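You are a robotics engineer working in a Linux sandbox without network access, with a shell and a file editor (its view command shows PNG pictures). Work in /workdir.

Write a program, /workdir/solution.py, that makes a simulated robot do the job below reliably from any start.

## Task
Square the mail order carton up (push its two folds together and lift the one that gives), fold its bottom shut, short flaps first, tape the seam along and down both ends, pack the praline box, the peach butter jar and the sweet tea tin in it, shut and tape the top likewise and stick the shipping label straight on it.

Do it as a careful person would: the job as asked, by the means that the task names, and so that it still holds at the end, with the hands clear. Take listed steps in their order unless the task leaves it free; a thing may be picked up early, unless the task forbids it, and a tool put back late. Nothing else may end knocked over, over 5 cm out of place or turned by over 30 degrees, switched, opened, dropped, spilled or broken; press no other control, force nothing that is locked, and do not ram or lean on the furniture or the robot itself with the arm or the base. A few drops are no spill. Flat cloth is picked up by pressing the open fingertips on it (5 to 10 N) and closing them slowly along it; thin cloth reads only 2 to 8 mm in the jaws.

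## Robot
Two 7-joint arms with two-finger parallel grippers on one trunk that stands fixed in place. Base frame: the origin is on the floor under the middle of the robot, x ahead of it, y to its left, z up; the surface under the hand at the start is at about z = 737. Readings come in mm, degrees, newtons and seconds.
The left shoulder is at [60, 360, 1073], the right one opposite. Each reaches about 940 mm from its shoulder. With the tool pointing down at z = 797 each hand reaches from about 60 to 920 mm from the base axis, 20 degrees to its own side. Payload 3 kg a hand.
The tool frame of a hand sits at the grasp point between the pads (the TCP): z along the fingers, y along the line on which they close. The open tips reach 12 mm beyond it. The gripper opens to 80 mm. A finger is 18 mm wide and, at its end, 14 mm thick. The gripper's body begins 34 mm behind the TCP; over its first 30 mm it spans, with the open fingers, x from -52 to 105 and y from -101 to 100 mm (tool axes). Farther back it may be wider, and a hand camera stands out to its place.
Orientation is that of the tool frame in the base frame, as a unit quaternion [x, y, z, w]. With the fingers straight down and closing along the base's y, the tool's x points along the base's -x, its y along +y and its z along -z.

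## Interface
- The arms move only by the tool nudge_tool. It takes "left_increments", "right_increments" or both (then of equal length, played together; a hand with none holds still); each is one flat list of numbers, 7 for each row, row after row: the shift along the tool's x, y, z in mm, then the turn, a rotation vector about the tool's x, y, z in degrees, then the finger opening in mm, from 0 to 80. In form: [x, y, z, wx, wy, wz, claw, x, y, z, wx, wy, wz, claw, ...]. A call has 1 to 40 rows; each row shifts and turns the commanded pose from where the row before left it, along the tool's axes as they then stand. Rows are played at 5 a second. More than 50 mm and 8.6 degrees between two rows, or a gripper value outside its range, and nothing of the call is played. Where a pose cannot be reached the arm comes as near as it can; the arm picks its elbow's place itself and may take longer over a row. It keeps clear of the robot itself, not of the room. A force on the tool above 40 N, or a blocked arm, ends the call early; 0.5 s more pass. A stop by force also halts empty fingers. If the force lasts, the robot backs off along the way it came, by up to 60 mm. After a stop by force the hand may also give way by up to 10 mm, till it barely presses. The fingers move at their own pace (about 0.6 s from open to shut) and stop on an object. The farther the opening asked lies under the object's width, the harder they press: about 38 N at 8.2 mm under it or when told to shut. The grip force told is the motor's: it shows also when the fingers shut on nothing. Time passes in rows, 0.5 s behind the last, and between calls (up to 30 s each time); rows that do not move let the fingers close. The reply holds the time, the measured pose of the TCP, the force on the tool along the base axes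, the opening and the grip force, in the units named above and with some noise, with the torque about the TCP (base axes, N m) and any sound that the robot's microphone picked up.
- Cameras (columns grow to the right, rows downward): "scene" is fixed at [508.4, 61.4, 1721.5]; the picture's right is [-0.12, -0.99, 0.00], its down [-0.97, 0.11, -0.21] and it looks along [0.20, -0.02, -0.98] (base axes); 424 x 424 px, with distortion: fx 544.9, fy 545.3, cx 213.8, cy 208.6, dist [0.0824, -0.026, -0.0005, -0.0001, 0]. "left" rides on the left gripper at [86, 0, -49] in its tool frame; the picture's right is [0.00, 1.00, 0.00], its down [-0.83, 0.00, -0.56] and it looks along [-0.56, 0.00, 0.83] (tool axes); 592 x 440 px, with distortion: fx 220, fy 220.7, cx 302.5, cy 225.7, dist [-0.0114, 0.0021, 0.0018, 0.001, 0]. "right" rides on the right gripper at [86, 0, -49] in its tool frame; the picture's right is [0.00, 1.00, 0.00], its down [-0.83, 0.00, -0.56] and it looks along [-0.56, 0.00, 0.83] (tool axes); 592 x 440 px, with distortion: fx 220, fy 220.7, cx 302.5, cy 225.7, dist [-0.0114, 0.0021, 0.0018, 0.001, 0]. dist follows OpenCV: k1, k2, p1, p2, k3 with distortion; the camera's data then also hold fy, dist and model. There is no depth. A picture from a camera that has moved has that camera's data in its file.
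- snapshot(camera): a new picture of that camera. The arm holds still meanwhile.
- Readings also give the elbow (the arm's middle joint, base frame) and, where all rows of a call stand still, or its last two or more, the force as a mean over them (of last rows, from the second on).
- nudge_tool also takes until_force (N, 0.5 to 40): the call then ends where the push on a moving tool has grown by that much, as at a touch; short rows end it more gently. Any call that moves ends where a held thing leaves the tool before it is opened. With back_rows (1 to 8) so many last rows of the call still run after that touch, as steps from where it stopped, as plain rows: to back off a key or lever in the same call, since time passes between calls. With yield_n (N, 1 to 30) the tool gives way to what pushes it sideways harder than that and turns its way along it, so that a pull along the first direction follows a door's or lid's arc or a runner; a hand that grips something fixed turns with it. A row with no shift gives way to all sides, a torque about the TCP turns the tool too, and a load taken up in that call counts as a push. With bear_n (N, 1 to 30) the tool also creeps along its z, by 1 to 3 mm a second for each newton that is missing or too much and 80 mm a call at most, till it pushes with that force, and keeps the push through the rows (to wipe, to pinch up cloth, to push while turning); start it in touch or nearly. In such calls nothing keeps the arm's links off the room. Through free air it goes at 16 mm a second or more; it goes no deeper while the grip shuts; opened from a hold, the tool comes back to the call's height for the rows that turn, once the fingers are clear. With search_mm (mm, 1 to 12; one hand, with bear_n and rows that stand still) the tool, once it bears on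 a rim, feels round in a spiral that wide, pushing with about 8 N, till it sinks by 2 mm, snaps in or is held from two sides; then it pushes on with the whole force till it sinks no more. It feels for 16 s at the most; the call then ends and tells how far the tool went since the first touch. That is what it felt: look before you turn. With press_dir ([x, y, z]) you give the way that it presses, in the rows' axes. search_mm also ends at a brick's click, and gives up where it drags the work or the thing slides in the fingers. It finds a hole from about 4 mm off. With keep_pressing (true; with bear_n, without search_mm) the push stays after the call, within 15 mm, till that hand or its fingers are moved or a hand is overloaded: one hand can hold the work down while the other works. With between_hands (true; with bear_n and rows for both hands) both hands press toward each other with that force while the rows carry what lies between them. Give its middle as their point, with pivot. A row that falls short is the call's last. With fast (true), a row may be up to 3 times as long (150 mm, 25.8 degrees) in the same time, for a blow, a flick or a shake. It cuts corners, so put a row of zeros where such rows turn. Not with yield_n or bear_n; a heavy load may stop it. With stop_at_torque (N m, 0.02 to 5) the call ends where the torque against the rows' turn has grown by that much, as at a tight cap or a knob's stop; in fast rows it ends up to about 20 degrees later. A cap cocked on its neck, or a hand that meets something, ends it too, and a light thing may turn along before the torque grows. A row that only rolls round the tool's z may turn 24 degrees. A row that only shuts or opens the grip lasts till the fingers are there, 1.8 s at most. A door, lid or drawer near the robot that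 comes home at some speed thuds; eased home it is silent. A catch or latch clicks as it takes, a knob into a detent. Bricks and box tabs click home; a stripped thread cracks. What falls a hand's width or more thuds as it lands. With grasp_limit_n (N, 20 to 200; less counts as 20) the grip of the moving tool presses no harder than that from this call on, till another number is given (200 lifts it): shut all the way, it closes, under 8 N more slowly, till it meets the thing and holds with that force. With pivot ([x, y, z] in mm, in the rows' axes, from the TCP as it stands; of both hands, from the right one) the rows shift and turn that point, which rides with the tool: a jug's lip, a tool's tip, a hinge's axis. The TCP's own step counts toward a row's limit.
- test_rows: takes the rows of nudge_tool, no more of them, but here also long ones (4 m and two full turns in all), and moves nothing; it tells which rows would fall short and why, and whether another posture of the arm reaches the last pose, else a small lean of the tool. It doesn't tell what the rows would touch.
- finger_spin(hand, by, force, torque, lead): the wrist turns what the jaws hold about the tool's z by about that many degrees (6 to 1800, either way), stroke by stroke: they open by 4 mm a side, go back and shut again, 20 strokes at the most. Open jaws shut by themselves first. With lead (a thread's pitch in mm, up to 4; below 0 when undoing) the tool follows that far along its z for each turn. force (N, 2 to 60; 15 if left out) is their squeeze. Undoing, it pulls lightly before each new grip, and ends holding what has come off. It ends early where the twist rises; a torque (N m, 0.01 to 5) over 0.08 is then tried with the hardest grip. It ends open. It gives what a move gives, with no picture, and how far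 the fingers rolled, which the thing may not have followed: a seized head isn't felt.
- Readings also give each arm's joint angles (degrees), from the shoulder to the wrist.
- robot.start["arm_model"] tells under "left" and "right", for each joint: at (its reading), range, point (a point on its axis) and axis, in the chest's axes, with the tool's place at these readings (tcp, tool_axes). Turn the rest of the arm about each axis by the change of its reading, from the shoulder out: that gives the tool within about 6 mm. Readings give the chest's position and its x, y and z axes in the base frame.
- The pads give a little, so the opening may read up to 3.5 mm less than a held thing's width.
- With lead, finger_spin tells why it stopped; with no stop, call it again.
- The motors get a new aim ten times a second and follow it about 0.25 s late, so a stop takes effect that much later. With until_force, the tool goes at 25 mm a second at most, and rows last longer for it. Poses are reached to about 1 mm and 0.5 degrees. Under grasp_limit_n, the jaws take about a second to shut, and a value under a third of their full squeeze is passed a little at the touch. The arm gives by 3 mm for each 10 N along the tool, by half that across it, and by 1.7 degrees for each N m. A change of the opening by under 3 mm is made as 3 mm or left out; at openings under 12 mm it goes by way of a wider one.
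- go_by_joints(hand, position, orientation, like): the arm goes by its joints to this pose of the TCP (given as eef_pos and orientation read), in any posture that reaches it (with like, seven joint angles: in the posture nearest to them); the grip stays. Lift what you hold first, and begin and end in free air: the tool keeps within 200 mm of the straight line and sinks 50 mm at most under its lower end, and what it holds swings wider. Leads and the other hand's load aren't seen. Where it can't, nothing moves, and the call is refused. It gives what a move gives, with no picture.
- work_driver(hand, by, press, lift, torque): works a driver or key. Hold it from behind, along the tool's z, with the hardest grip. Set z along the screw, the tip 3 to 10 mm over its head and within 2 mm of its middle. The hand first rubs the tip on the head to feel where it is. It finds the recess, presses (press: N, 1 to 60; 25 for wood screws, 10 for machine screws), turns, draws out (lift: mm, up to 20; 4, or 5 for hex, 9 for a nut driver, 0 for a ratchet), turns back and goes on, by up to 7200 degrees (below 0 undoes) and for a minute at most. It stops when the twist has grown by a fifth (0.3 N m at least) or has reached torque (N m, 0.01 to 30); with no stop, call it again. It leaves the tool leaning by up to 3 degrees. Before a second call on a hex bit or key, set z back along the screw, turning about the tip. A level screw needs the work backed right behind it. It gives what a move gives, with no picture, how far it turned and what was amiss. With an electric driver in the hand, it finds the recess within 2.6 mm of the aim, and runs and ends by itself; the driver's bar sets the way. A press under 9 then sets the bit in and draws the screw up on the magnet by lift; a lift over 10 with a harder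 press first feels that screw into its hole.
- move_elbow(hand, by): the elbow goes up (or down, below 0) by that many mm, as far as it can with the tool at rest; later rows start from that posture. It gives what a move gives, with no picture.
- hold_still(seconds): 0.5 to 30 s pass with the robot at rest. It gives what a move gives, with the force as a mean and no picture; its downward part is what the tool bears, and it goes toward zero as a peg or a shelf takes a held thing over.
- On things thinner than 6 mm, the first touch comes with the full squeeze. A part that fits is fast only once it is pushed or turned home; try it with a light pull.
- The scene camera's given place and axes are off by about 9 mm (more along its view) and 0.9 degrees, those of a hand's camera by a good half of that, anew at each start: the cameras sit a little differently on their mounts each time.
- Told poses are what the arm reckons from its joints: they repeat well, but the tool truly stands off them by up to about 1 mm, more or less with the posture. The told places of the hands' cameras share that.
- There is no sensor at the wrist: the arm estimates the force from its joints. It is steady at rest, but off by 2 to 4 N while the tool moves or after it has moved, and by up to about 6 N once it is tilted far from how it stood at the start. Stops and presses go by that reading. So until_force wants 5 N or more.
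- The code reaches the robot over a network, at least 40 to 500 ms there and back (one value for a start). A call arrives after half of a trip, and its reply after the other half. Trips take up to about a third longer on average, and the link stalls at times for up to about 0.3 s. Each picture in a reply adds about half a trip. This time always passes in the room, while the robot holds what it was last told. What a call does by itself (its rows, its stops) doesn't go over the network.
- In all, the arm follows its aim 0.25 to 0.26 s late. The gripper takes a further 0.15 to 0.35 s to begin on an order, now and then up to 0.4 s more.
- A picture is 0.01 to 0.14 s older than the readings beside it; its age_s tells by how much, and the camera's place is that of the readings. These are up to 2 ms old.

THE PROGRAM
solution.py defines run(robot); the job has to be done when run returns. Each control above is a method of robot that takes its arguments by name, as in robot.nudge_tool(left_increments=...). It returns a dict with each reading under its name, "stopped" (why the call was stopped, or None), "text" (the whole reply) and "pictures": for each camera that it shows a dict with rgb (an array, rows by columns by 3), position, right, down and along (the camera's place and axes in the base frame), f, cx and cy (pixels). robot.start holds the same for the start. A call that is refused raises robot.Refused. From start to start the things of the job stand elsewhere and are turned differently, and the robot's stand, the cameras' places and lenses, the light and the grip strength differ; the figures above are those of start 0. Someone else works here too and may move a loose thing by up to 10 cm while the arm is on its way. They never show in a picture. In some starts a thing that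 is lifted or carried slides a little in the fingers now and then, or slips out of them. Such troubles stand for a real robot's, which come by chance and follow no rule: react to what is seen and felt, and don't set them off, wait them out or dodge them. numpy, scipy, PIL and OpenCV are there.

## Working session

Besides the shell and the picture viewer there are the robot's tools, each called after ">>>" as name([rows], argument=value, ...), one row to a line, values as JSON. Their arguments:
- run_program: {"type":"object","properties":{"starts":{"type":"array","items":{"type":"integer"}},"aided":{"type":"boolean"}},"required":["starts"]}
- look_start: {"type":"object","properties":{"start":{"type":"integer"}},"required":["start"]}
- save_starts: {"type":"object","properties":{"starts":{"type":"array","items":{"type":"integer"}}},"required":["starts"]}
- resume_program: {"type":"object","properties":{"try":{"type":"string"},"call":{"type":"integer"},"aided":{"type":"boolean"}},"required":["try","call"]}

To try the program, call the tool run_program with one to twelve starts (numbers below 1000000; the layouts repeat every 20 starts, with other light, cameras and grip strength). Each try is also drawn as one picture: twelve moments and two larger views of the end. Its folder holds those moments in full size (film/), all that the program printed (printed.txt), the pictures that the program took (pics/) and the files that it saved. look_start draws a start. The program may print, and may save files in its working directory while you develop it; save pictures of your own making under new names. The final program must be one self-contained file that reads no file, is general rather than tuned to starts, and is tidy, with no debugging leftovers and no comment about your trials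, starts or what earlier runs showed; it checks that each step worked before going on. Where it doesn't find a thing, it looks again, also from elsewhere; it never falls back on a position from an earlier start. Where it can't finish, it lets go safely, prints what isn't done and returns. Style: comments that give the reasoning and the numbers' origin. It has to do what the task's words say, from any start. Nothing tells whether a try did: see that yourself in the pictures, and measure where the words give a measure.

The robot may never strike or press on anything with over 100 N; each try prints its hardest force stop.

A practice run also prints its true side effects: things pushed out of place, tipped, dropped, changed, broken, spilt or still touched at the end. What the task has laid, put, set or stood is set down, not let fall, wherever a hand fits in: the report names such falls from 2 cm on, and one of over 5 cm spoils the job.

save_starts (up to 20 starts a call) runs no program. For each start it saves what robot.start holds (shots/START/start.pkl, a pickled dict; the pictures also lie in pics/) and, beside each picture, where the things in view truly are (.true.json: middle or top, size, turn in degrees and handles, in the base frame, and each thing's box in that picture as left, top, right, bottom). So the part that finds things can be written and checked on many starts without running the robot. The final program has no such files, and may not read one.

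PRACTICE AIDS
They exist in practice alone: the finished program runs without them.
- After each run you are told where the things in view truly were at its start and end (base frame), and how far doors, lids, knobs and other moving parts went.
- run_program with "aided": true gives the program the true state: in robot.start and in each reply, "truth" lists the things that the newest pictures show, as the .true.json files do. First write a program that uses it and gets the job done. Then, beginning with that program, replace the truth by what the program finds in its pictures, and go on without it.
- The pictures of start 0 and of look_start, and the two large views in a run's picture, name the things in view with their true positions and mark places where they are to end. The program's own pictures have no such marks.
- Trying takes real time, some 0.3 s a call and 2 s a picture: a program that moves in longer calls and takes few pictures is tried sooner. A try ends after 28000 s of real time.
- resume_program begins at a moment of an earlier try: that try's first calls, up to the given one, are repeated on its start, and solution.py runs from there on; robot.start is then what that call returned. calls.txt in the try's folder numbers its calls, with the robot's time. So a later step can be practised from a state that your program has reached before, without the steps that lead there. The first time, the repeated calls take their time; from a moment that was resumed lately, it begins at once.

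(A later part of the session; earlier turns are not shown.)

```bash
cd /workdir && cat prog/90_run.py && awk 'length>120{print FILENAME": "FNR": "$0}' prog/*.py && grep -n "about 14 N" -B5 -A25 prog/40_job.py && cat tools/build.py
```

```text
# ======================================================================================
# The run
# ======================================================================================

STEPS = (("find the things", Job.survey),
         ("make room for the carton", Job.make_room),
         ("open the carton", Job.open_carton),
         ("square it up", Job.square_carton),
         ("stand it up", Job.stand_carton_up),
         ("see it stand bottom up", Job.see_box),
         ("fold the short bottom flaps", Job.fold_short_bottom_flaps),
         ("fold the long bottom flaps", Job.fold_long_bottom_flaps),
         ("tape the bottom", Job.tape),
         ("turn the carton over", Job.turn_over),
         ("see it stand upright", Job.see_box),
         ("spread the top flaps", Job.spread_top),
         ("pack the goods", Job.pack),
         ("fold the short top flaps", Job.fold_short_top_flaps),
         ("fold the long top flaps", Job.fold_long_top_flaps),
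         ("tape the top", Job.tape),
         ("stick the label on", Job.stick_label),
         ("see the label sit straight", Job.check_label))
ATTEMPTS = 4


def attempt(job, task, step, mishaps):
    """Do a step; after a mishap, take stock and do it again. Tells whether it got done."""
    for count in range(ATTEMPTS):
        try:
            if count:
                job.recover()
            step(job)
            return True
        except mishaps as mishap:
            print(f"Trying to {task}: {mishap}.")
    return False


def run(robot):
    job, mishaps = Job(robot), (Trouble, robot.Refused)
    for index, (task, step) in enumerate(STEPS):
        if not attempt(job, task, step, mishaps):
            print("Not done:", "; ".join(task for task, _ in STEPS[index:]))
            try:
                job.back_off()
            except mishaps as mishap:
                print(f"The hands could not be drawn clear: {mishap}.")
            return
    print("The parcel is packed, taped and labelled.")
prog/10_geometry.py: 137:         return Place(self.origin + fraction * (other.origin - self.origin), self.yaw + fraction * (other.yaw - self.yaw))
prog/35_things.py: 246:         start = [*(self.origin + offsets[j])[:2], self.yaw + yaws[i], *(angles + swings[flaps[:, :, i, j].argmax(1)]), corner]
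prog/dev.py: 10:         s.r=robot; s.start=robot.start; s.Refused=robot.Refused; s.n=n; s.truth={}; s.hist=[]; s.job=None; s.last={}; s.npic=0; s.take(robot.start)
prog/dev.py: 12:         s.now={t['name'].replace('mail order carton ','').replace('mail order ',''):t for t in r.get('truth',[])}; s.truth.update(s.now)
prog/dev.py: 17:         for e in('bottom','top'): o+=' %s[%s]'%(e[0],' '.join(g(f'{w} {e} flap') for w in('left','right','front','back')))
prog/dev.py: 28:                 if r[n+'_grip_force']>8 and np.linalg.norm(c-p)<70: c=(c-p)@Rotation.from_quat(r[n+'_orientation']).as_matrix(); key=k,h; break
prog/dev.py: 45:                     n=NAME[h]; o+=f"{n[0]}{np.int_(np.round(np.array(r[n+'_eef_pos'])-s.job.arms.aim[h].p)).tolist()}F{np.int_(np.round(r[n+'_contact_force'])).tolist()}w{r[n+'_grip_width']:.0f} "
prog/dev.py: 46:                 ex={k[:28]:str(v)[:110] for k,v in r.items() if not(k.startswith(('left_','right_','chest','stopped in')) or 'joints allow' in k or k in('stops so far','text','time_s','truth','pictures','arm_model')) and v}
prog/dev.py: 69:         if not MOCK: shots.append(dict(hand=hand,tool=tuple(v.tool),mount=s.mounts[hand],call=spy.n,truth=spy.now,pic=dict(position=v.told_position,right=v.told_axes[:,0],down=v.told_axes[:,1],along=v.told_axes[:,2],f=v.focal[0],fy=v.focal[1],cx=v.middle[0],cy=v.middle[1],dist=v.dist)))
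prog/dev.py: 83:                     w=next((T[k]['now'] for k in('left wall','right wall') if k in T),90); mid=np.array(T['inside']['top'])+np.sign(cos(T['inside']['yaw']))*SGN*71.7*cos(w)*p.ex; e=p.local(mid)[:2]; o+=f" err{np.round(e,1).tolist()} {wrap(T['inside']['yaw']-p.yaw,180):.1f}"
prog/dev.py: 86:                         p=Carton(Place([*mid[:2],p.origin[2]],wrap(T['inside']['yaw'],180)),s.hinge,s.angles.values()); o+=f' CHEAT s{sup:.2f}'; sup=1
prog/dev.py: 89:                 if 'carton' in T: o+=f" err{np.round(p.local(np.array(T['carton']['centre']))[:2],1).tolist()} {wrap(T['carton']['yaw']+90-p.yaw):.1f} wall {T.get('left wall',T.get('right wall',{})).get('now')}"
prog/dev.py: 93:                 if t_: o=f"err{np.round(p.local(np.array(t_['centre']))[:2],1).tolist()} {wrap(t_['yaw']-p.yaw,90):.1f} tilt{t_['tilt']}"
prog/dev.py: 95:             fits.append(dict(kind=nm,views=[v.index for v in views],guess=pk(s) if cls is not Shape else None,args=[pk(x) if isinstance(x,Place) else x for x in a],got=pk(p),sup=sup,stage=stage))
prog/dev.py: 100:         r={'m':1} if MOCK else ts(s,views); log('  TAPE',[v.index for v in views],[round(float(x),2) for x in r.values()]); return r
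prog/dev.py: 109:         stages[key]=(stage,spy.n,dict(z=job.table_z,bare=job.bare,mounts=job.arms.mounts,on=[k for k in things if getattr(job,k) in job.on_table],**{k:pk(getattr(job,k)) for k in places},**{k:pk(getattr(job,k).place) for k in things}))
650-        self.crease_long_flap(hand, hand, start)
651-        self.move({hand: self.arms.aim[hand].raised(60)})
652-        self.check_folded()
653-
654-    def on_rim(self, x):
655:        """The left hand on the left wall's rim, to pin the carton (with about 14 N) while the
656-        near flap is pushed. The fingers are wide apart, so it cannot turn either."""
657-        return tip_at(self.box(x, 75, self.box.top + 7), leaning(self.box, LEFT, 13), 80, 1)
658-
659-    def spread_top(self):
660-        """Bend the long flaps and the near one outward, to let the palm down to the rim. Each
661-        goes some 50 degrees beyond where it is to rest. The long ones are pushed at the same
662-        time, so that the pushes cancel."""
663-        box = self.box
664-
665-        def long_flaps(angles, lift=0):
666-            paths = {}
667-            for hand in BOTH:
668-                R = leaning(box, hand, 15)      # keeps the two wrists apart
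669-                points = [box.flap(hand).from_inside(a, R[:, 2], -2 * FINGER_HALF * R[:, 0]) for a in angles]
670-                paths[hand] = [tip_at(point, R, 30, 1).raised(lift) for point in points]
671-            return paths
672-
673-        def near_flap(angle):
674-            # The shut fingers are 28 mm thick; they lean away from the left hand.
675-            point = box.flap(NEAR, -30).from_inside(angle, -UP, 28 * box.ex) + 14 * box.ex
676-            return tip_at(point, leaning(box, RIGHT, 28), 0, 1)
677-
678-        start = 10 + max(0, box.angles[LEFT], box.angles[RIGHT])
679-        self.move(long_flaps([start], 60))
680-        self.move(long_flaps([start]), 20)
"""build.py [final] [last=N] [cheat=1] [resume=RUN:STAGE]"""
import sys,glob,pickle,zlib,base64
A=dict(a.split('=') if '=' in a else (a,1) for a in sys.argv[1:])
src=''.join(open(f).read() for f in sorted(glob.glob('/workdir/prog/[0-9]*.py')))
if 'final' not in A:
    R=None
    if 'resume' in A:
        run,st=A['resume'].split(':'); s=pickle.load(open(f'/workdir/runs/{run}/dev.pkl','rb'))['stages'][int(st)]; print('resume',run,'call',s[1]); R=base64.b64encode(zlib.compress(pickle.dumps(s))).decode()
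    src+=open('/workdir/prog/dev.py').read()+f"MOCK=None; LAST={A.get('last',99)}; CHEAT={A.get('cheat',0)}; RESUME={R!r}\n"
    if 'extra' in A: src+=open(A['extra']).read()
open('/workdir/solution.py','w').write(src)
```

```bash
cd /workdir && cat prog/dev.py && wc prog/*.py
```

```text
# ---------------------------------------------------------------- development only
import pickle, traceback, base64, zlib, time
SGN=1; LOG=open('log.txt','w')
def log(*a):
    print(*[np.round(x,1).tolist() if isinstance(x,(np.ndarray,float)) else x for x in a],file=LOG,flush=True)
class Spy:
    def __init__(s,robot,n):
        s.r=robot; s.start=robot.start; s.Refused=robot.Refused; s.n=n; s.truth={}; s.hist=[]; s.job=None; s.last={}; s.npic=0; s.take(robot.start)
    def take(s,r):
        s.now={t['name'].replace('mail order carton ','').replace('mail order ',''):t for t in r.get('truth',[])}; s.truth.update(s.now)
    def state(s):
        T=s.now; g=lambda k:('%.0f'%T[k]['now'] if k in T else '?')
        if not T: return ''
        o='w%s'%g('left wall')
        for e in('bottom','top'): o+=' %s[%s]'%(e[0],' '.join(g(f'{w} {e} flap') for w in('left','right','front','back')))
        if 'inside' in T: o+=' in%s y%.0f'%(np.int_(T['inside']['top']).tolist(),T['inside']['yaw'])
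        return o
    def events(s,r,where):
        # in-hand slides and things that move by themselves
        if 'left_eef_pos' not in r: return
        for k,t in s.now.items():
            if not any(x in k for x in('praline','jar','tin','gun','feeder','shipping')): continue
            c=np.array(t['centre']); key=k,0
            for h in BOTH:
                n=NAME[h]; p=np.array(r[n+'_eef_pos'])
                if r[n+'_grip_force']>8 and np.linalg.norm(c-p)<70: c=(c-p)@Rotation.from_quat(r[n+'_orientation']).as_matrix(); key=k,h; break
            old=s.last.get(k)
            if old and old[0]==key:
                if np.linalg.norm(c-old[1])<(4 if 'ship' not in k else 30): continue
                log('!!',s.n,where,k,'in hand' if key[1] else 'moved',c-old[1],'tilt',t.get('tilt'))
            s.last[k]=key,c
    def __getattr__(s,name):
        def f(**k):
            r=getattr(s.r,name)(**k); s.n+=1; s.take(r)
            st=[x for x in traceback.extract_stack()[:-1] if hasattr(Job,x.name)]
            where=f'{st[-1].name}:{st[-1].lineno}' if st else ''
            if name=='snapshot': s.npic+=1
            elif name=='test_rows':
                if any('fall short' in x for x in r): log(f'#{s.n}',where,r['text'][:200])
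            else:
                o=f"#{s.n} {where} {name[:2]} t{r['time_s']:.0f} "
                for h in BOTH:
                    n=NAME[h]; o+=f"{n[0]}{np.int_(np.round(np.array(r[n+'_eef_pos'])-s.job.arms.aim[h].p)).tolist()}F{np.int_(np.round(r[n+'_contact_force'])).tolist()}w{r[n+'_grip_width']:.0f} "
                ex={k[:28]:str(v)[:110] for k,v in r.items() if not(k.startswith(('left_','right_','chest','stopped in')) or 'joints allow' in k or k in('stops so far','text','time_s','truth','pictures','arm_model')) and v}
                log((o+s.state()).replace(', ',','),ex or '')
            s.events(r,where)
            s.hist.append((s.n,where,name,{k:v for k,v in r.items() if k!='pictures'}))
            return r
        return f
def run(robot):
    first,n0,state=pickle.loads(zlib.decompress(base64.b64decode(RESUME))) if RESUME else (0,0,None)
    spy=Spy(robot,n0); job=spy.job=Job(spy); shots=[]; fits=[]; stages={}
    def pk(p): return None if p is None else (type(p).__name__,{k:v for k,v in vars(p).items()})
    def unpk(d):
        if d is None: return None
        p=object.__new__(globals()[d[0]]); vars(p).update(d[1]); return p
    things=('praline','jar','tin','gun','label'); places=('flat','edge','spot','tube','box','gun_home')
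    if state:
        job.table_z=state['z']; job.arms.mounts=state['mounts']
        job.bare=state.get('bare')
        for k in places: setattr(job,k,unpk(state.get(k)))
        for k in things: getattr(job,k).place=unpk(state[k])
        job.on_table=[getattr(job,k) for k in state['on']]
    pic=Arms.picture
    def picture(s,hand):
        v=pic(s,hand); v.index=len(shots)
        if not MOCK: shots.append(dict(hand=hand,tool=tuple(v.tool),mount=s.mounts[hand],call=spy.n,truth=spy.now,pic=dict(position=v.told_position,right=v.told_axes[:,0],down=v.told_axes[:,1],along=v.told_axes[:,2],f=v.focal[0],fy=v.focal[1],cx=v.middle[0],cy=v.middle[1],dist=v.dist)))
        return v
    Arms.picture=picture
    def truth_of(views):
        T={}
        for v in views: T.update(shots[v.index]['truth'])
        return T
    def wrapfit(cls,name):
        old=getattr(cls,name)
        def f(s,views,*a,**k):
            t=time.time(); p,sup=old(s,views,*a,**k); T=truth_of(views); o=''
            if cls is Carton:
                o=f"c{p.corner:.0f} {[round(x) for x in p.angles.values()]}"
                if 'inside' in T:
                    w=next((T[k]['now'] for k in('left wall','right wall') if k in T),90); mid=np.array(T['inside']['top'])+np.sign(cos(T['inside']['yaw']))*SGN*71.7*cos(w)*p.ex; e=p.local(mid)[:2]; o+=f" err{np.round(e,1).tolist()} {wrap(T['inside']['yaw']-p.yaw,180):.1f}"
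                    spy.now=T; o+=' '+spy.state()
                    if CHEAT and (np.linalg.norm(e)>4 or sup<.25):
                        p=Carton(Place([*mid[:2],p.origin[2]],wrap(T['inside']['yaw'],180)),s.hinge,s.angles.values()); o+=f' CHEAT s{sup:.2f}'; sup=1
            elif cls is Tube:
                o=f"a{p.angle:.1f}"
                if 'carton' in T: o+=f" err{np.round(p.local(np.array(T['carton']['centre']))[:2],1).tolist()} {wrap(T['carton']['yaw']+90-p.yaw):.1f} wall {T.get('left wall',T.get('right wall',{})).get('now')}"
            nm=cls.__name__ if cls is not Shape else next((k for k in things if getattr(job,k).shape is s),'shape')
            if nm in things:
                t_=next((v for k_,v in T.items() if getattr(job,nm).name in k_),None)
                if t_: o=f"err{np.round(p.local(np.array(t_['centre']))[:2],1).tolist()} {wrap(t_['yaw']-p.yaw,90):.1f} tilt{t_['tilt']}"
            log('  FIT',nm,[v.index for v in views],p.origin,float(p.yaw),f's{sup:.2f}',o,f'{time.time()-t:.1f}s')
            fits.append(dict(kind=nm,views=[v.index for v in views],guess=pk(s) if cls is not Shape else None,args=[pk(x) if isinstance(x,Place) else x for x in a],got=pk(p),sup=sup,stage=stage))
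            return p,sup
        setattr(cls,name,f)
    ts=Carton.tape_support
    def tape_support(s,views):
        r={'m':1} if MOCK else ts(s,views); log('  TAPE',[v.index for v in views],[round(float(x),2) for x in r.values()]); return r
    Carton.tape_support=tape_support
    ro=roller_offset
    def ro2(v,m,a):
        r=ro(v,m,a); log('  ROLLER',v.index,r[0],f's{r[1]:.2f}'); return r
    globals()['roller_offset']=ro2
    if MOCK: MOCK(globals(),job)
    else: wrapfit(Carton,'fitted'); wrapfit(Tube,'fitted'); wrapfit(Shape,'find')
    def save(key):
        stages[key]=(stage,spy.n,dict(z=job.table_z,bare=job.bare,mounts=job.arms.mounts,on=[k for k in things if getattr(job,k) in job.on_table],**{k:pk(getattr(job,k)) for k in places},**{k:pk(getattr(job,k).place) for k in things}))
        pickle.dump(dict(stages=stages),open('dev.pkl','wb'))
    def tb(e): return [f'{x.name}:{x.lineno}' for x in traceback.extract_tb(e.__traceback__)][1:]
    def spied(f):
        def g(job):
            try: f(job)
            except (Trouble,robot.Refused) as e:
                log('== TROUBLE',repr(e)[:120],tb(e))
                if 100+stage not in stages: save(100+stage)
                if MOCK: raise RuntimeError
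                raise
        return g
    Job.recover=spied(Job.recover); skew=Job.label_skew
    def label_skew(s):
        x=0 if MOCK else skew(s); log('  SKEW',float(x)); return x
    Job.label_skew=label_skew
    try:
        for stage in range(first,min(LAST+1,len(STEPS)-bool(MOCK))):
            save(stage); task,step=STEPS[stage]
            log('== STAGE',stage,step.__name__,'call',spy.n)
            if not attempt(job,task,spied(step),(Trouble,robot.Refused)): log('== GAVE UP',task); job.back_off(); break
        else: log('== DONE')
    except Exception as e:
        log('== FAILED',repr(e)[:200],tb(e))
    pickle.dump(dict(hist=spy.hist,shots=shots,fits=fits,stages=stages,mounts=job.arms.mounts),open('dev.pkl','wb'))
   179    919   6734 prog/10_geometry.py
   220   1420  11412 prog/20_arms.py
   297   1913  14552 prog/30_vision.py
   287   2020  15203 prog/35_things.py
  1090   7394  62571 prog/40_job.py
    51    196   1992 prog/90_run.py
   133    582   8126 prog/dev.py
  2257  14444 120590 total
```

```bash
cd /workdir && cat prog/10_geometry.py prog/20_arms.py
```

```text
"""Put up a flat mail order carton, tape its bottom, pack three goods, tape its top and label it.

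Seeing. Only the hand cameras are used: they get close, and they are calibrated against each
other at the outset. Each thing is found by fitting its outline to the pictures' edges. The
"support" of a fit runs from 0 (clutter) to 1 (every edge shows sharply); each least support in
the code is a half to two thirds of what that thing scores in plain view.

Pressing. The force reading is off by up to 6 N, but the arms are springs of about 1.8 N a mm.
So a push is given as the depth by which a pose lies inside the work, and is felt as the lag
of the hand behind that pose.

Numbers. Those of the hand and the arm come from the robot's description and its arm model,
those of the things from calibrated pictures. Every pose is laid out from these, in the frame
of a thing as it was last seen. Poses named "halfway" only lead a hand round the carton and
set which way its wrist turns. The number after a path is its pace in mm a row: 2 to 5 in
contact, 10 to 20 near things, more in free air.

Each step checks its result. After a mishap the hands let go safely, the table is looked at
anew and the step is done again; if that does not help, run() says what is left undone.
"""
import contextlib
import functools
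import itertools
import re
from collections import namedtuple

import cv2
import numpy as np
from scipy.optimize import least_squares, minimize
from scipy.spatial.transform import Rotation

# ======================================================================================
# Geometry (mm, degrees, newtons; base frame unless said otherwise)
# ======================================================================================

LEFT, RIGHT = 1, -1                     # a hand is named by the sign of its side
BOTH = (LEFT, RIGHT)
NAME = {LEFT: "left", RIGHT: "right"}
UP = np.array([0.0, 0.0, 1.0])


class Trouble(Exception):
    """A step did not work out; the text says what is amiss."""


class Unreachable(Trouble):
    """A hand fell short of its pose."""


def cos(degrees):
    return np.cos(np.radians(degrees))


def sin(degrees):
    return np.sin(np.radians(degrees))


def unit(v):
    return np.asarray(v, float) / np.linalg.norm(v, axis=-1, keepdims=True)


def wrap(angle, period=360):
    """The equivalent angle nearest to zero."""
    return (angle + period / 2) % period - period / 2


def heading(yaw):
    return np.array([cos(yaw), sin(yaw), 0.0])


def slanting(toward, degrees):
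    """The direction that is so far off straight down, toward a level direction."""
    return toward * sin(degrees) - UP * cos(degrees)


def turn(axis, degrees):
    return Rotation.from_rotvec(unit(axis) * degrees, degrees=True).as_matrix()


def axes(z, x):
    """The tool orientation with the fingers along z and the camera on the side of x."""
    z = unit(z)
    x = unit(x - z * (x @ z))
    return np.column_stack([x, np.cross(z, x), z])


def steps(start, end, most):
    """Even steps from start to end, both included, none longer than most."""
    return np.linspace(start, end, int(np.ceil(abs(end - start) / most)) + 1)


class Pose(namedtuple("Pose", "p R opening", defaults=[None])):
    """A TCP position and orientation, with the finger opening (None leaves it as it is)."""

    def moved(self, shift):
        return self._replace(p=self.p + shift)

    def raised(self, height):
        return self.moved(height * UP)

    def backed(self, distance):
        return self.moved(-distance * self.R[:, 2])

    def opened(self, opening):
        return self._replace(opening=opening)

    def turn_to(self, other):
        return Rotation.from_matrix(self.R.T @ other.R).as_rotvec(degrees=True)

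    def toward(self, other, fraction):
        turned = Rotation.from_rotvec(fraction * self.turn_to(other), degrees=True).as_matrix()
        opening = self.opening if other.opening is None else other.opening
        return Pose(self.p + fraction * (other.p - self.p), self.R @ turned, opening)


class Place:
    """A level frame on the table. Calling it turns local coordinates into a base point."""

    def __init__(self, origin, yaw):
        self.origin, self.yaw = np.array(origin, float), float(yaw)
        self.ex, self.ey = heading(yaw), heading(yaw + 90)
        self.R = np.column_stack([self.ex, self.ey, UP])

    def __call__(self, x, y, z):
        return self.origin + self.R @ [x, y, z]

    def local(self, points):
        return (points - self.origin) @ self.R

    def distance(self, other):
        return np.linalg.norm(other.origin - self.origin)

    def shifted(self, x, y, yaw=0):
        return Place(self(x, y, 0), self.yaw + yaw)

    def toward(self, other, fraction):
        return Place(self.origin + fraction * (other.origin - self.origin), self.yaw + fraction * (other.yaw - self.yaw))

    def pose(self, local):
        """A pose given in this frame, in the base frame."""
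        return Pose(self(*local.p), self.R @ local.R, local.opening)


class Block(namedtuple("Block", "centre R half")):
    """A cuboid: an obstacle for the hands and for the line of sight."""

    def posed(self, origin, R):
        return Block(origin + R @ self.centre, R @ self.R, self.half)

    def gap(self, points):
        """The least distance of the points from the block; negative if one is inside."""
        beyond = abs((points - self.centre) @ self.R) - self.half
        return (np.linalg.norm(np.maximum(beyond, 0), axis=-1) + np.minimum(beyond.max(-1), 0)).min(-1)

    def hides(self, points, eye):
        """For each point, whether the line from it to the eye passes through the block."""
        start, ray = (points - self.centre) @ self.R, (eye - points) @ self.R + 1e-9
        a, b = ((s * (self.half - 0.3) - start) / ray for s in BOTH)    # its own edges stay visible
        return np.maximum(np.minimum(a, b).max(-1), 0) < np.maximum(a, b).min(-1)

    def edges(self):
        corners = np.array(list(itertools.product(BOTH, repeat=3)))
        return [self.centre + np.array(pair) * self.half @ self.R.T
                for pair in itertools.combinations(corners, 2) if np.sum(pair[0] != pair[1]) == 1]

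    def skin(self):
        """Points on its surface, about 12 mm apart."""
        grid = np.array(list(itertools.product(*(steps(-1, 1, 12 / h) for h in self.half))))
        return self.centre + grid[abs(grid).max(1) == 1] * self.half @ self.R.T


def clearance(points, solids):
    return min(solid.gap(points) for solid in solids)


def block(xs, ys, zs):
    """The upright block that spans these three ranges."""
    low, high = np.sort(np.array([xs, ys, zs], float)).T
    return Block((low + high) / 2, np.eye(3), (high - low) / 2)


# ======================================================================================
# The arms
# ======================================================================================

SHOULDER = np.array([60, 360, 1073])    # the left one
TIP = 12                                # the fingertips reach this far beyond the TCP
FINGER_HALF = 8.75                      # half a finger's width at its tip
CAMERA = np.array([86.0, 0.0, -49.0])   # a hand camera's place in its tool frame ...
CAMERA_SLANT = 34.2                     # ... and the angle between its view and the fingers
TOUCH = 10                              # a force that is safely above the error of the reading

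# Two postures (the left arm's first six joints). Fingers that point forward would line up with
# the forearm under a high elbow, where the wrist locks; they need the elbow out at the side.
ELBOW_UP = (0, 20, 0, 100, 0, 60)
ELBOW_OUT = (-45, 80, 88, 120, -78, 80)

# The hand's body in the tool frame: palm, its wider back, wrist, plug, camera and its bracket.
HAND_BODY = np.vstack([part.skin() for part in (
    block((-21, 21), (-101, 101), (-34, -55)), block((-31, 31), (-101, 101), (-55, -110)),
    block((-48, 48), (-48, 48), (-110, -200)), block((-52, -28), (-18, 18), (-48, -88)),
    block((72, 108), (-20, 20), (-44, -80)), block((28, 72), (-15, 15), (-60, -100)))])


@functools.cache
def finger_points(opening):
    """Points in the two fingers, which thicken from their tips to the palm, in the tool frame."""
    return np.array([(x * (FINGER_HALF + back / 26), side * (opening / 2 + y * (14 + 0.26 * back)), TIP - back)
                     for back in range(47) for side in BOTH for x in steps(-1, 1, 0.5) for y in steps(0, 1, 0.25)])


def hand_points(pose):
    return pose.p + np.vstack([HAND_BODY, finger_points(pose.opening)]) @ pose.R.T


def reach_left(hand, pose):
    """How far the arm is from being stretched. By the arm model the wrist's centre lies 210 mm
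    behind the TCP and 88 mm off the tool's axis, and 719 mm from the shoulder at most."""
    arm, z = pose.backed(210).p - SHOULDER * [1, hand, 1], pose.R[:, 2]
    return 719 - np.linalg.norm(arm - 88 * unit(arm - z * (arm @ z)))


def wrist_roll(hand, pose):
    """About how far the last joint is from the middle of its range (163 degrees either way),
    where the camera points outward and back."""
    arm = pose.backed(210).p - SHOULDER * [1, hand, 1]
    return wrap(hand * np.degrees(np.arctan2(pose.R[1, 0], pose.R[0, 0]) - np.arctan2(arm[1], arm[0])) - 125)


def ease(hand, pose, solids):
    """The least margin of a pose: clear of the solids, and within reach and the wrist's range.
    The last two are rough estimates and count half."""
    margin = min(reach_left(hand, pose), 163 - abs(wrist_roll(hand, pose))) / 2
    return min(margin, clearance(hand_points(pose), solids)) if margin > 0 else margin


def rolling_over(hand, start, end):
    """A path on which the wrist rolls within its range, even if the other way round is shorter."""
    middle = start.toward(end, 0.5)
    astray = (wrist_roll(hand, start) + wrist_roll(hand, end)) / 2 - wrist_roll(hand, middle)
    return [start, middle._replace(R=turn(UP, hand * astray) @ middle.R), end]


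def tip_at(point, R, opening=0, edge=0):
    """The pose that brings the fingertips to a point: their middle (edge 0), their edge on the
    camera's side (1) or their other edge (-1)."""
    return Pose(point - R @ [edge * FINGER_HALF, 0, TIP], R, opening)


def leaning(place, hand, lean, pitch=0, camera=1):
    """Fingers down, the wrist leaning to the hand's own side (lean) and toward the robot
    (pitch); the camera is on the outer side (1) or on the inner one (-1)."""
    side = hand * place.ey
    return turn(place.ey, -pitch) @ axes(slanting(-side, lean), camera * side)


def viewpoint(hand, target, azimuth, slant, distance):
    """The pose from which the hand's camera looks at the target. The azimuth of the camera runs
    from straight ahead (0) over the hand's own side to the robot (180); slant is off vertical."""
    out, tilt = heading(hand * azimuth), slant - CAMERA_SLANT
    R = axes(slanting(-out, tilt), out)
    return Pose(target + distance * (UP * cos(slant) + out * sin(slant)) - R @ CAMERA, R, 80)


class Arms:
    """Moves the hands through absolute poses, and keeps the newest readings."""

    def __init__(self, robot):
        self.robot, self.reply = robot, robot.start
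        self.aim = {hand: self.pose(hand).opened(80) for hand in BOTH}     # the commanded poses
        self.mounts = {hand: np.zeros(6) for hand in BOTH}
        self.held = {}                  # the width of what each hand holds
        self.heard = ""                 # the sounds since the last move began

    def read(self, hand, reading):
        return np.array(self.reply[f"{NAME[hand]}_{reading}"], float)

    def pose(self, hand):
        return Pose(self.read(hand, "eef_pos"), Rotation.from_quat(self.read(hand, "orientation")).as_matrix(),
                    float(self.read(hand, "grip_width")))

    def lag(self, hand):
        """How far a hand is pushed off its aim: about 1 mm for 1.8 N, and far steadier than the
        force reading."""
        return self.pose(hand).p - self.aim[hand].p

    def call(self, control, **arguments):
        """Make a call. Fingers that have closed to a third of what they held have lost it."""
        self.reply = getattr(self.robot, control)(**arguments)
        self.heard += str(self.reply.get("heard") or "")
        for hand, width in list(self.held.items()):
            lost = f"({NAME[hand]} hand): the held thing left" in str(self.reply["stopped"])
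            if lost or self.pose(hand).opening < width / 3 - 0.5:
                del self.held[hand]
                self.resync()
                raise Trouble(f"it has slipped out of the {NAME[hand]} hand")

    def resync(self, hands=BOTH):
        """Count further moves from where the hands really are."""
        self.aim = self.aim | {hand: self.pose(hand).opened(self.aim[hand].opening) for hand in hands}

    def waypoints(self, paths, step, spin):
        """Cut the hands' paths into rows of at most step mm and spin degrees, played in step."""
        paths = {hand: [path] if isinstance(path, Pose) else path for hand, path in paths.items()}
        ways = {hand: [self.aim[hand]] for hand in paths}
        for i in range(max(map(len, paths.values()))):
            legs = {hand: (ways[hand][-1], path[min(i, len(path) - 1)]) for hand, path in paths.items()}
            longest = max(max(np.linalg.norm(b.p - a.p) / step, np.linalg.norm(a.turn_to(b)) / spin)
                          for a, b in legs.values())
            n = int(longest - 1e-6) + 1
            for hand, (a, b) in legs.items():
                ways[hand] += [a.toward(b, (k + 1) / n) for k in range(n)]
        return {hand: way[1:] for hand, way in ways.items()}

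    def rows(self, ways):
        """The arguments of nudge_tool that lead the hands through these poses."""
        return {f"{NAME[hand]}_increments": [float(v) for a, b in itertools.pairwise([self.aim[hand]] + way)
                                             for v in (*((b.p - a.p) @ a.R), *a.turn_to(b), b.opening)]
                for hand, way in ways.items()}

    def move(self, paths, step=25, spin=8, **options):
        """Lead each hand through its pose or list of poses, by at most step mm and spin degrees
        a row (0.2 s). With until_force, tell whether something was touched."""
        ways, self.heard = self.waypoints(paths, step, spin), ""
        while left_over := max(map(len, ways.values())):
            played = min(left_over, 40)         # the most that one call takes
            rows = self.rows({hand: way[:played] for hand, way in ways.items()})
            aim = self.aim = self.aim | {hand: way[played - 1] for hand, way in ways.items()}
            self.call("nudge_tool", **rows, **options)
            if stopped := self.reply["stopped"]:
                self.resync()                   # a stop drops the commands of both hands
                if "left the tool" not in stopped:
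                    if "until_force" in options:
                        return True
                    raise Trouble(stopped)
                # Shut fingers that come off a flap count as having lost it; the move goes on.
                played = max(0, int(re.search(r"\d+", stopped)[0]) - 2)
                ways = {hand: [aim[hand]] * left_over for hand in BOTH} | ways
            for hand in ways:
                if any(key.startswith(f"{NAME[hand]} hand out of reach") for key in self.reply):
                    self.resync([hand])
                    raise Unreachable(f"the {NAME[hand]} hand cannot get there")
            ways = {hand: way[played:] for hand, way in ways.items()}
        return False

    def reaches(self, hand, path):
        answer = self.robot.test_rows(**self.rows(self.waypoints({hand: path}, 1000, 90)))
        return not any("fall short" in key for key in answer)

    def grip(self, hand, force, least, most):
        """Shut the fingers; tells whether they stop on something of the expected width."""
        self.move({hand: [self.aim[hand].opened(0)] * 3}, grasp_limit_n=force)
        if least < self.pose(hand).opening < most:
            self.held[hand] = self.pose(hand).opening
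        return hand in self.held

    def release(self, hand, opening):
        self.held.pop(hand, None)
        self.move({hand: [self.aim[hand].opened(opening)] * 3})

    def press(self, hand, touching, depth):
        """Bear down on what lies about at this pose, so that the arm gives by depth."""
        self.move({hand: touching.raised(-depth / 2)}, 3)
        self.move({hand: self.aim[hand].raised(self.lag(hand)[2] - depth)}, 3)

    def wait(self, seconds):
        self.call("hold_still", seconds=seconds)

    def settle(self, hands):
        """Let free hands come to rest, so that pictures are sharp and aims are true."""
        self.wait(0.5)
        self.resync(hands)

    def go_by_joints(self, hand, pose, posture):
        like = np.r_[np.multiply(posture, 3 * [hand, 1]), self.read(hand, "joint angles")[6]]
        self.call("go_by_joints", hand=NAME[hand], position=pose.p.tolist(), like=like.tolist(),
                  orientation=Rotation.from_matrix(pose.R).as_quat().tolist())
        self.resync([hand])

    def set_posture(self, hand, posture):
        """The elbow wanders off over many moves until joints meet their limits. Bring it back
        to this posture, if that can be done; the hand has to be in free air."""
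        joints = hand * self.read(hand, "joint angles")
        if abs(joints[2] - posture[2]) > 25 or abs(joints[4] - posture[4]) > 110:
            with contextlib.suppress(self.robot.Refused):
                self.go_by_joints(hand, self.aim[hand], posture)

    def picture(self, hand):
        picture = self.robot.snapshot(camera=NAME[hand])["pictures"][NAME[hand]]
        return View(picture, hand, self.pose(hand), self.mounts[hand])

    def look(self, paths):
        """Bring free hands to their viewpoints and take a picture with each."""
        if any(paths.values()):
            self.move(paths, 36, 8.4)
            for hand in paths:
                self.set_posture(hand, ELBOW_UP)
        self.settle(paths)
        return [self.picture(hand) for hand in paths]
```

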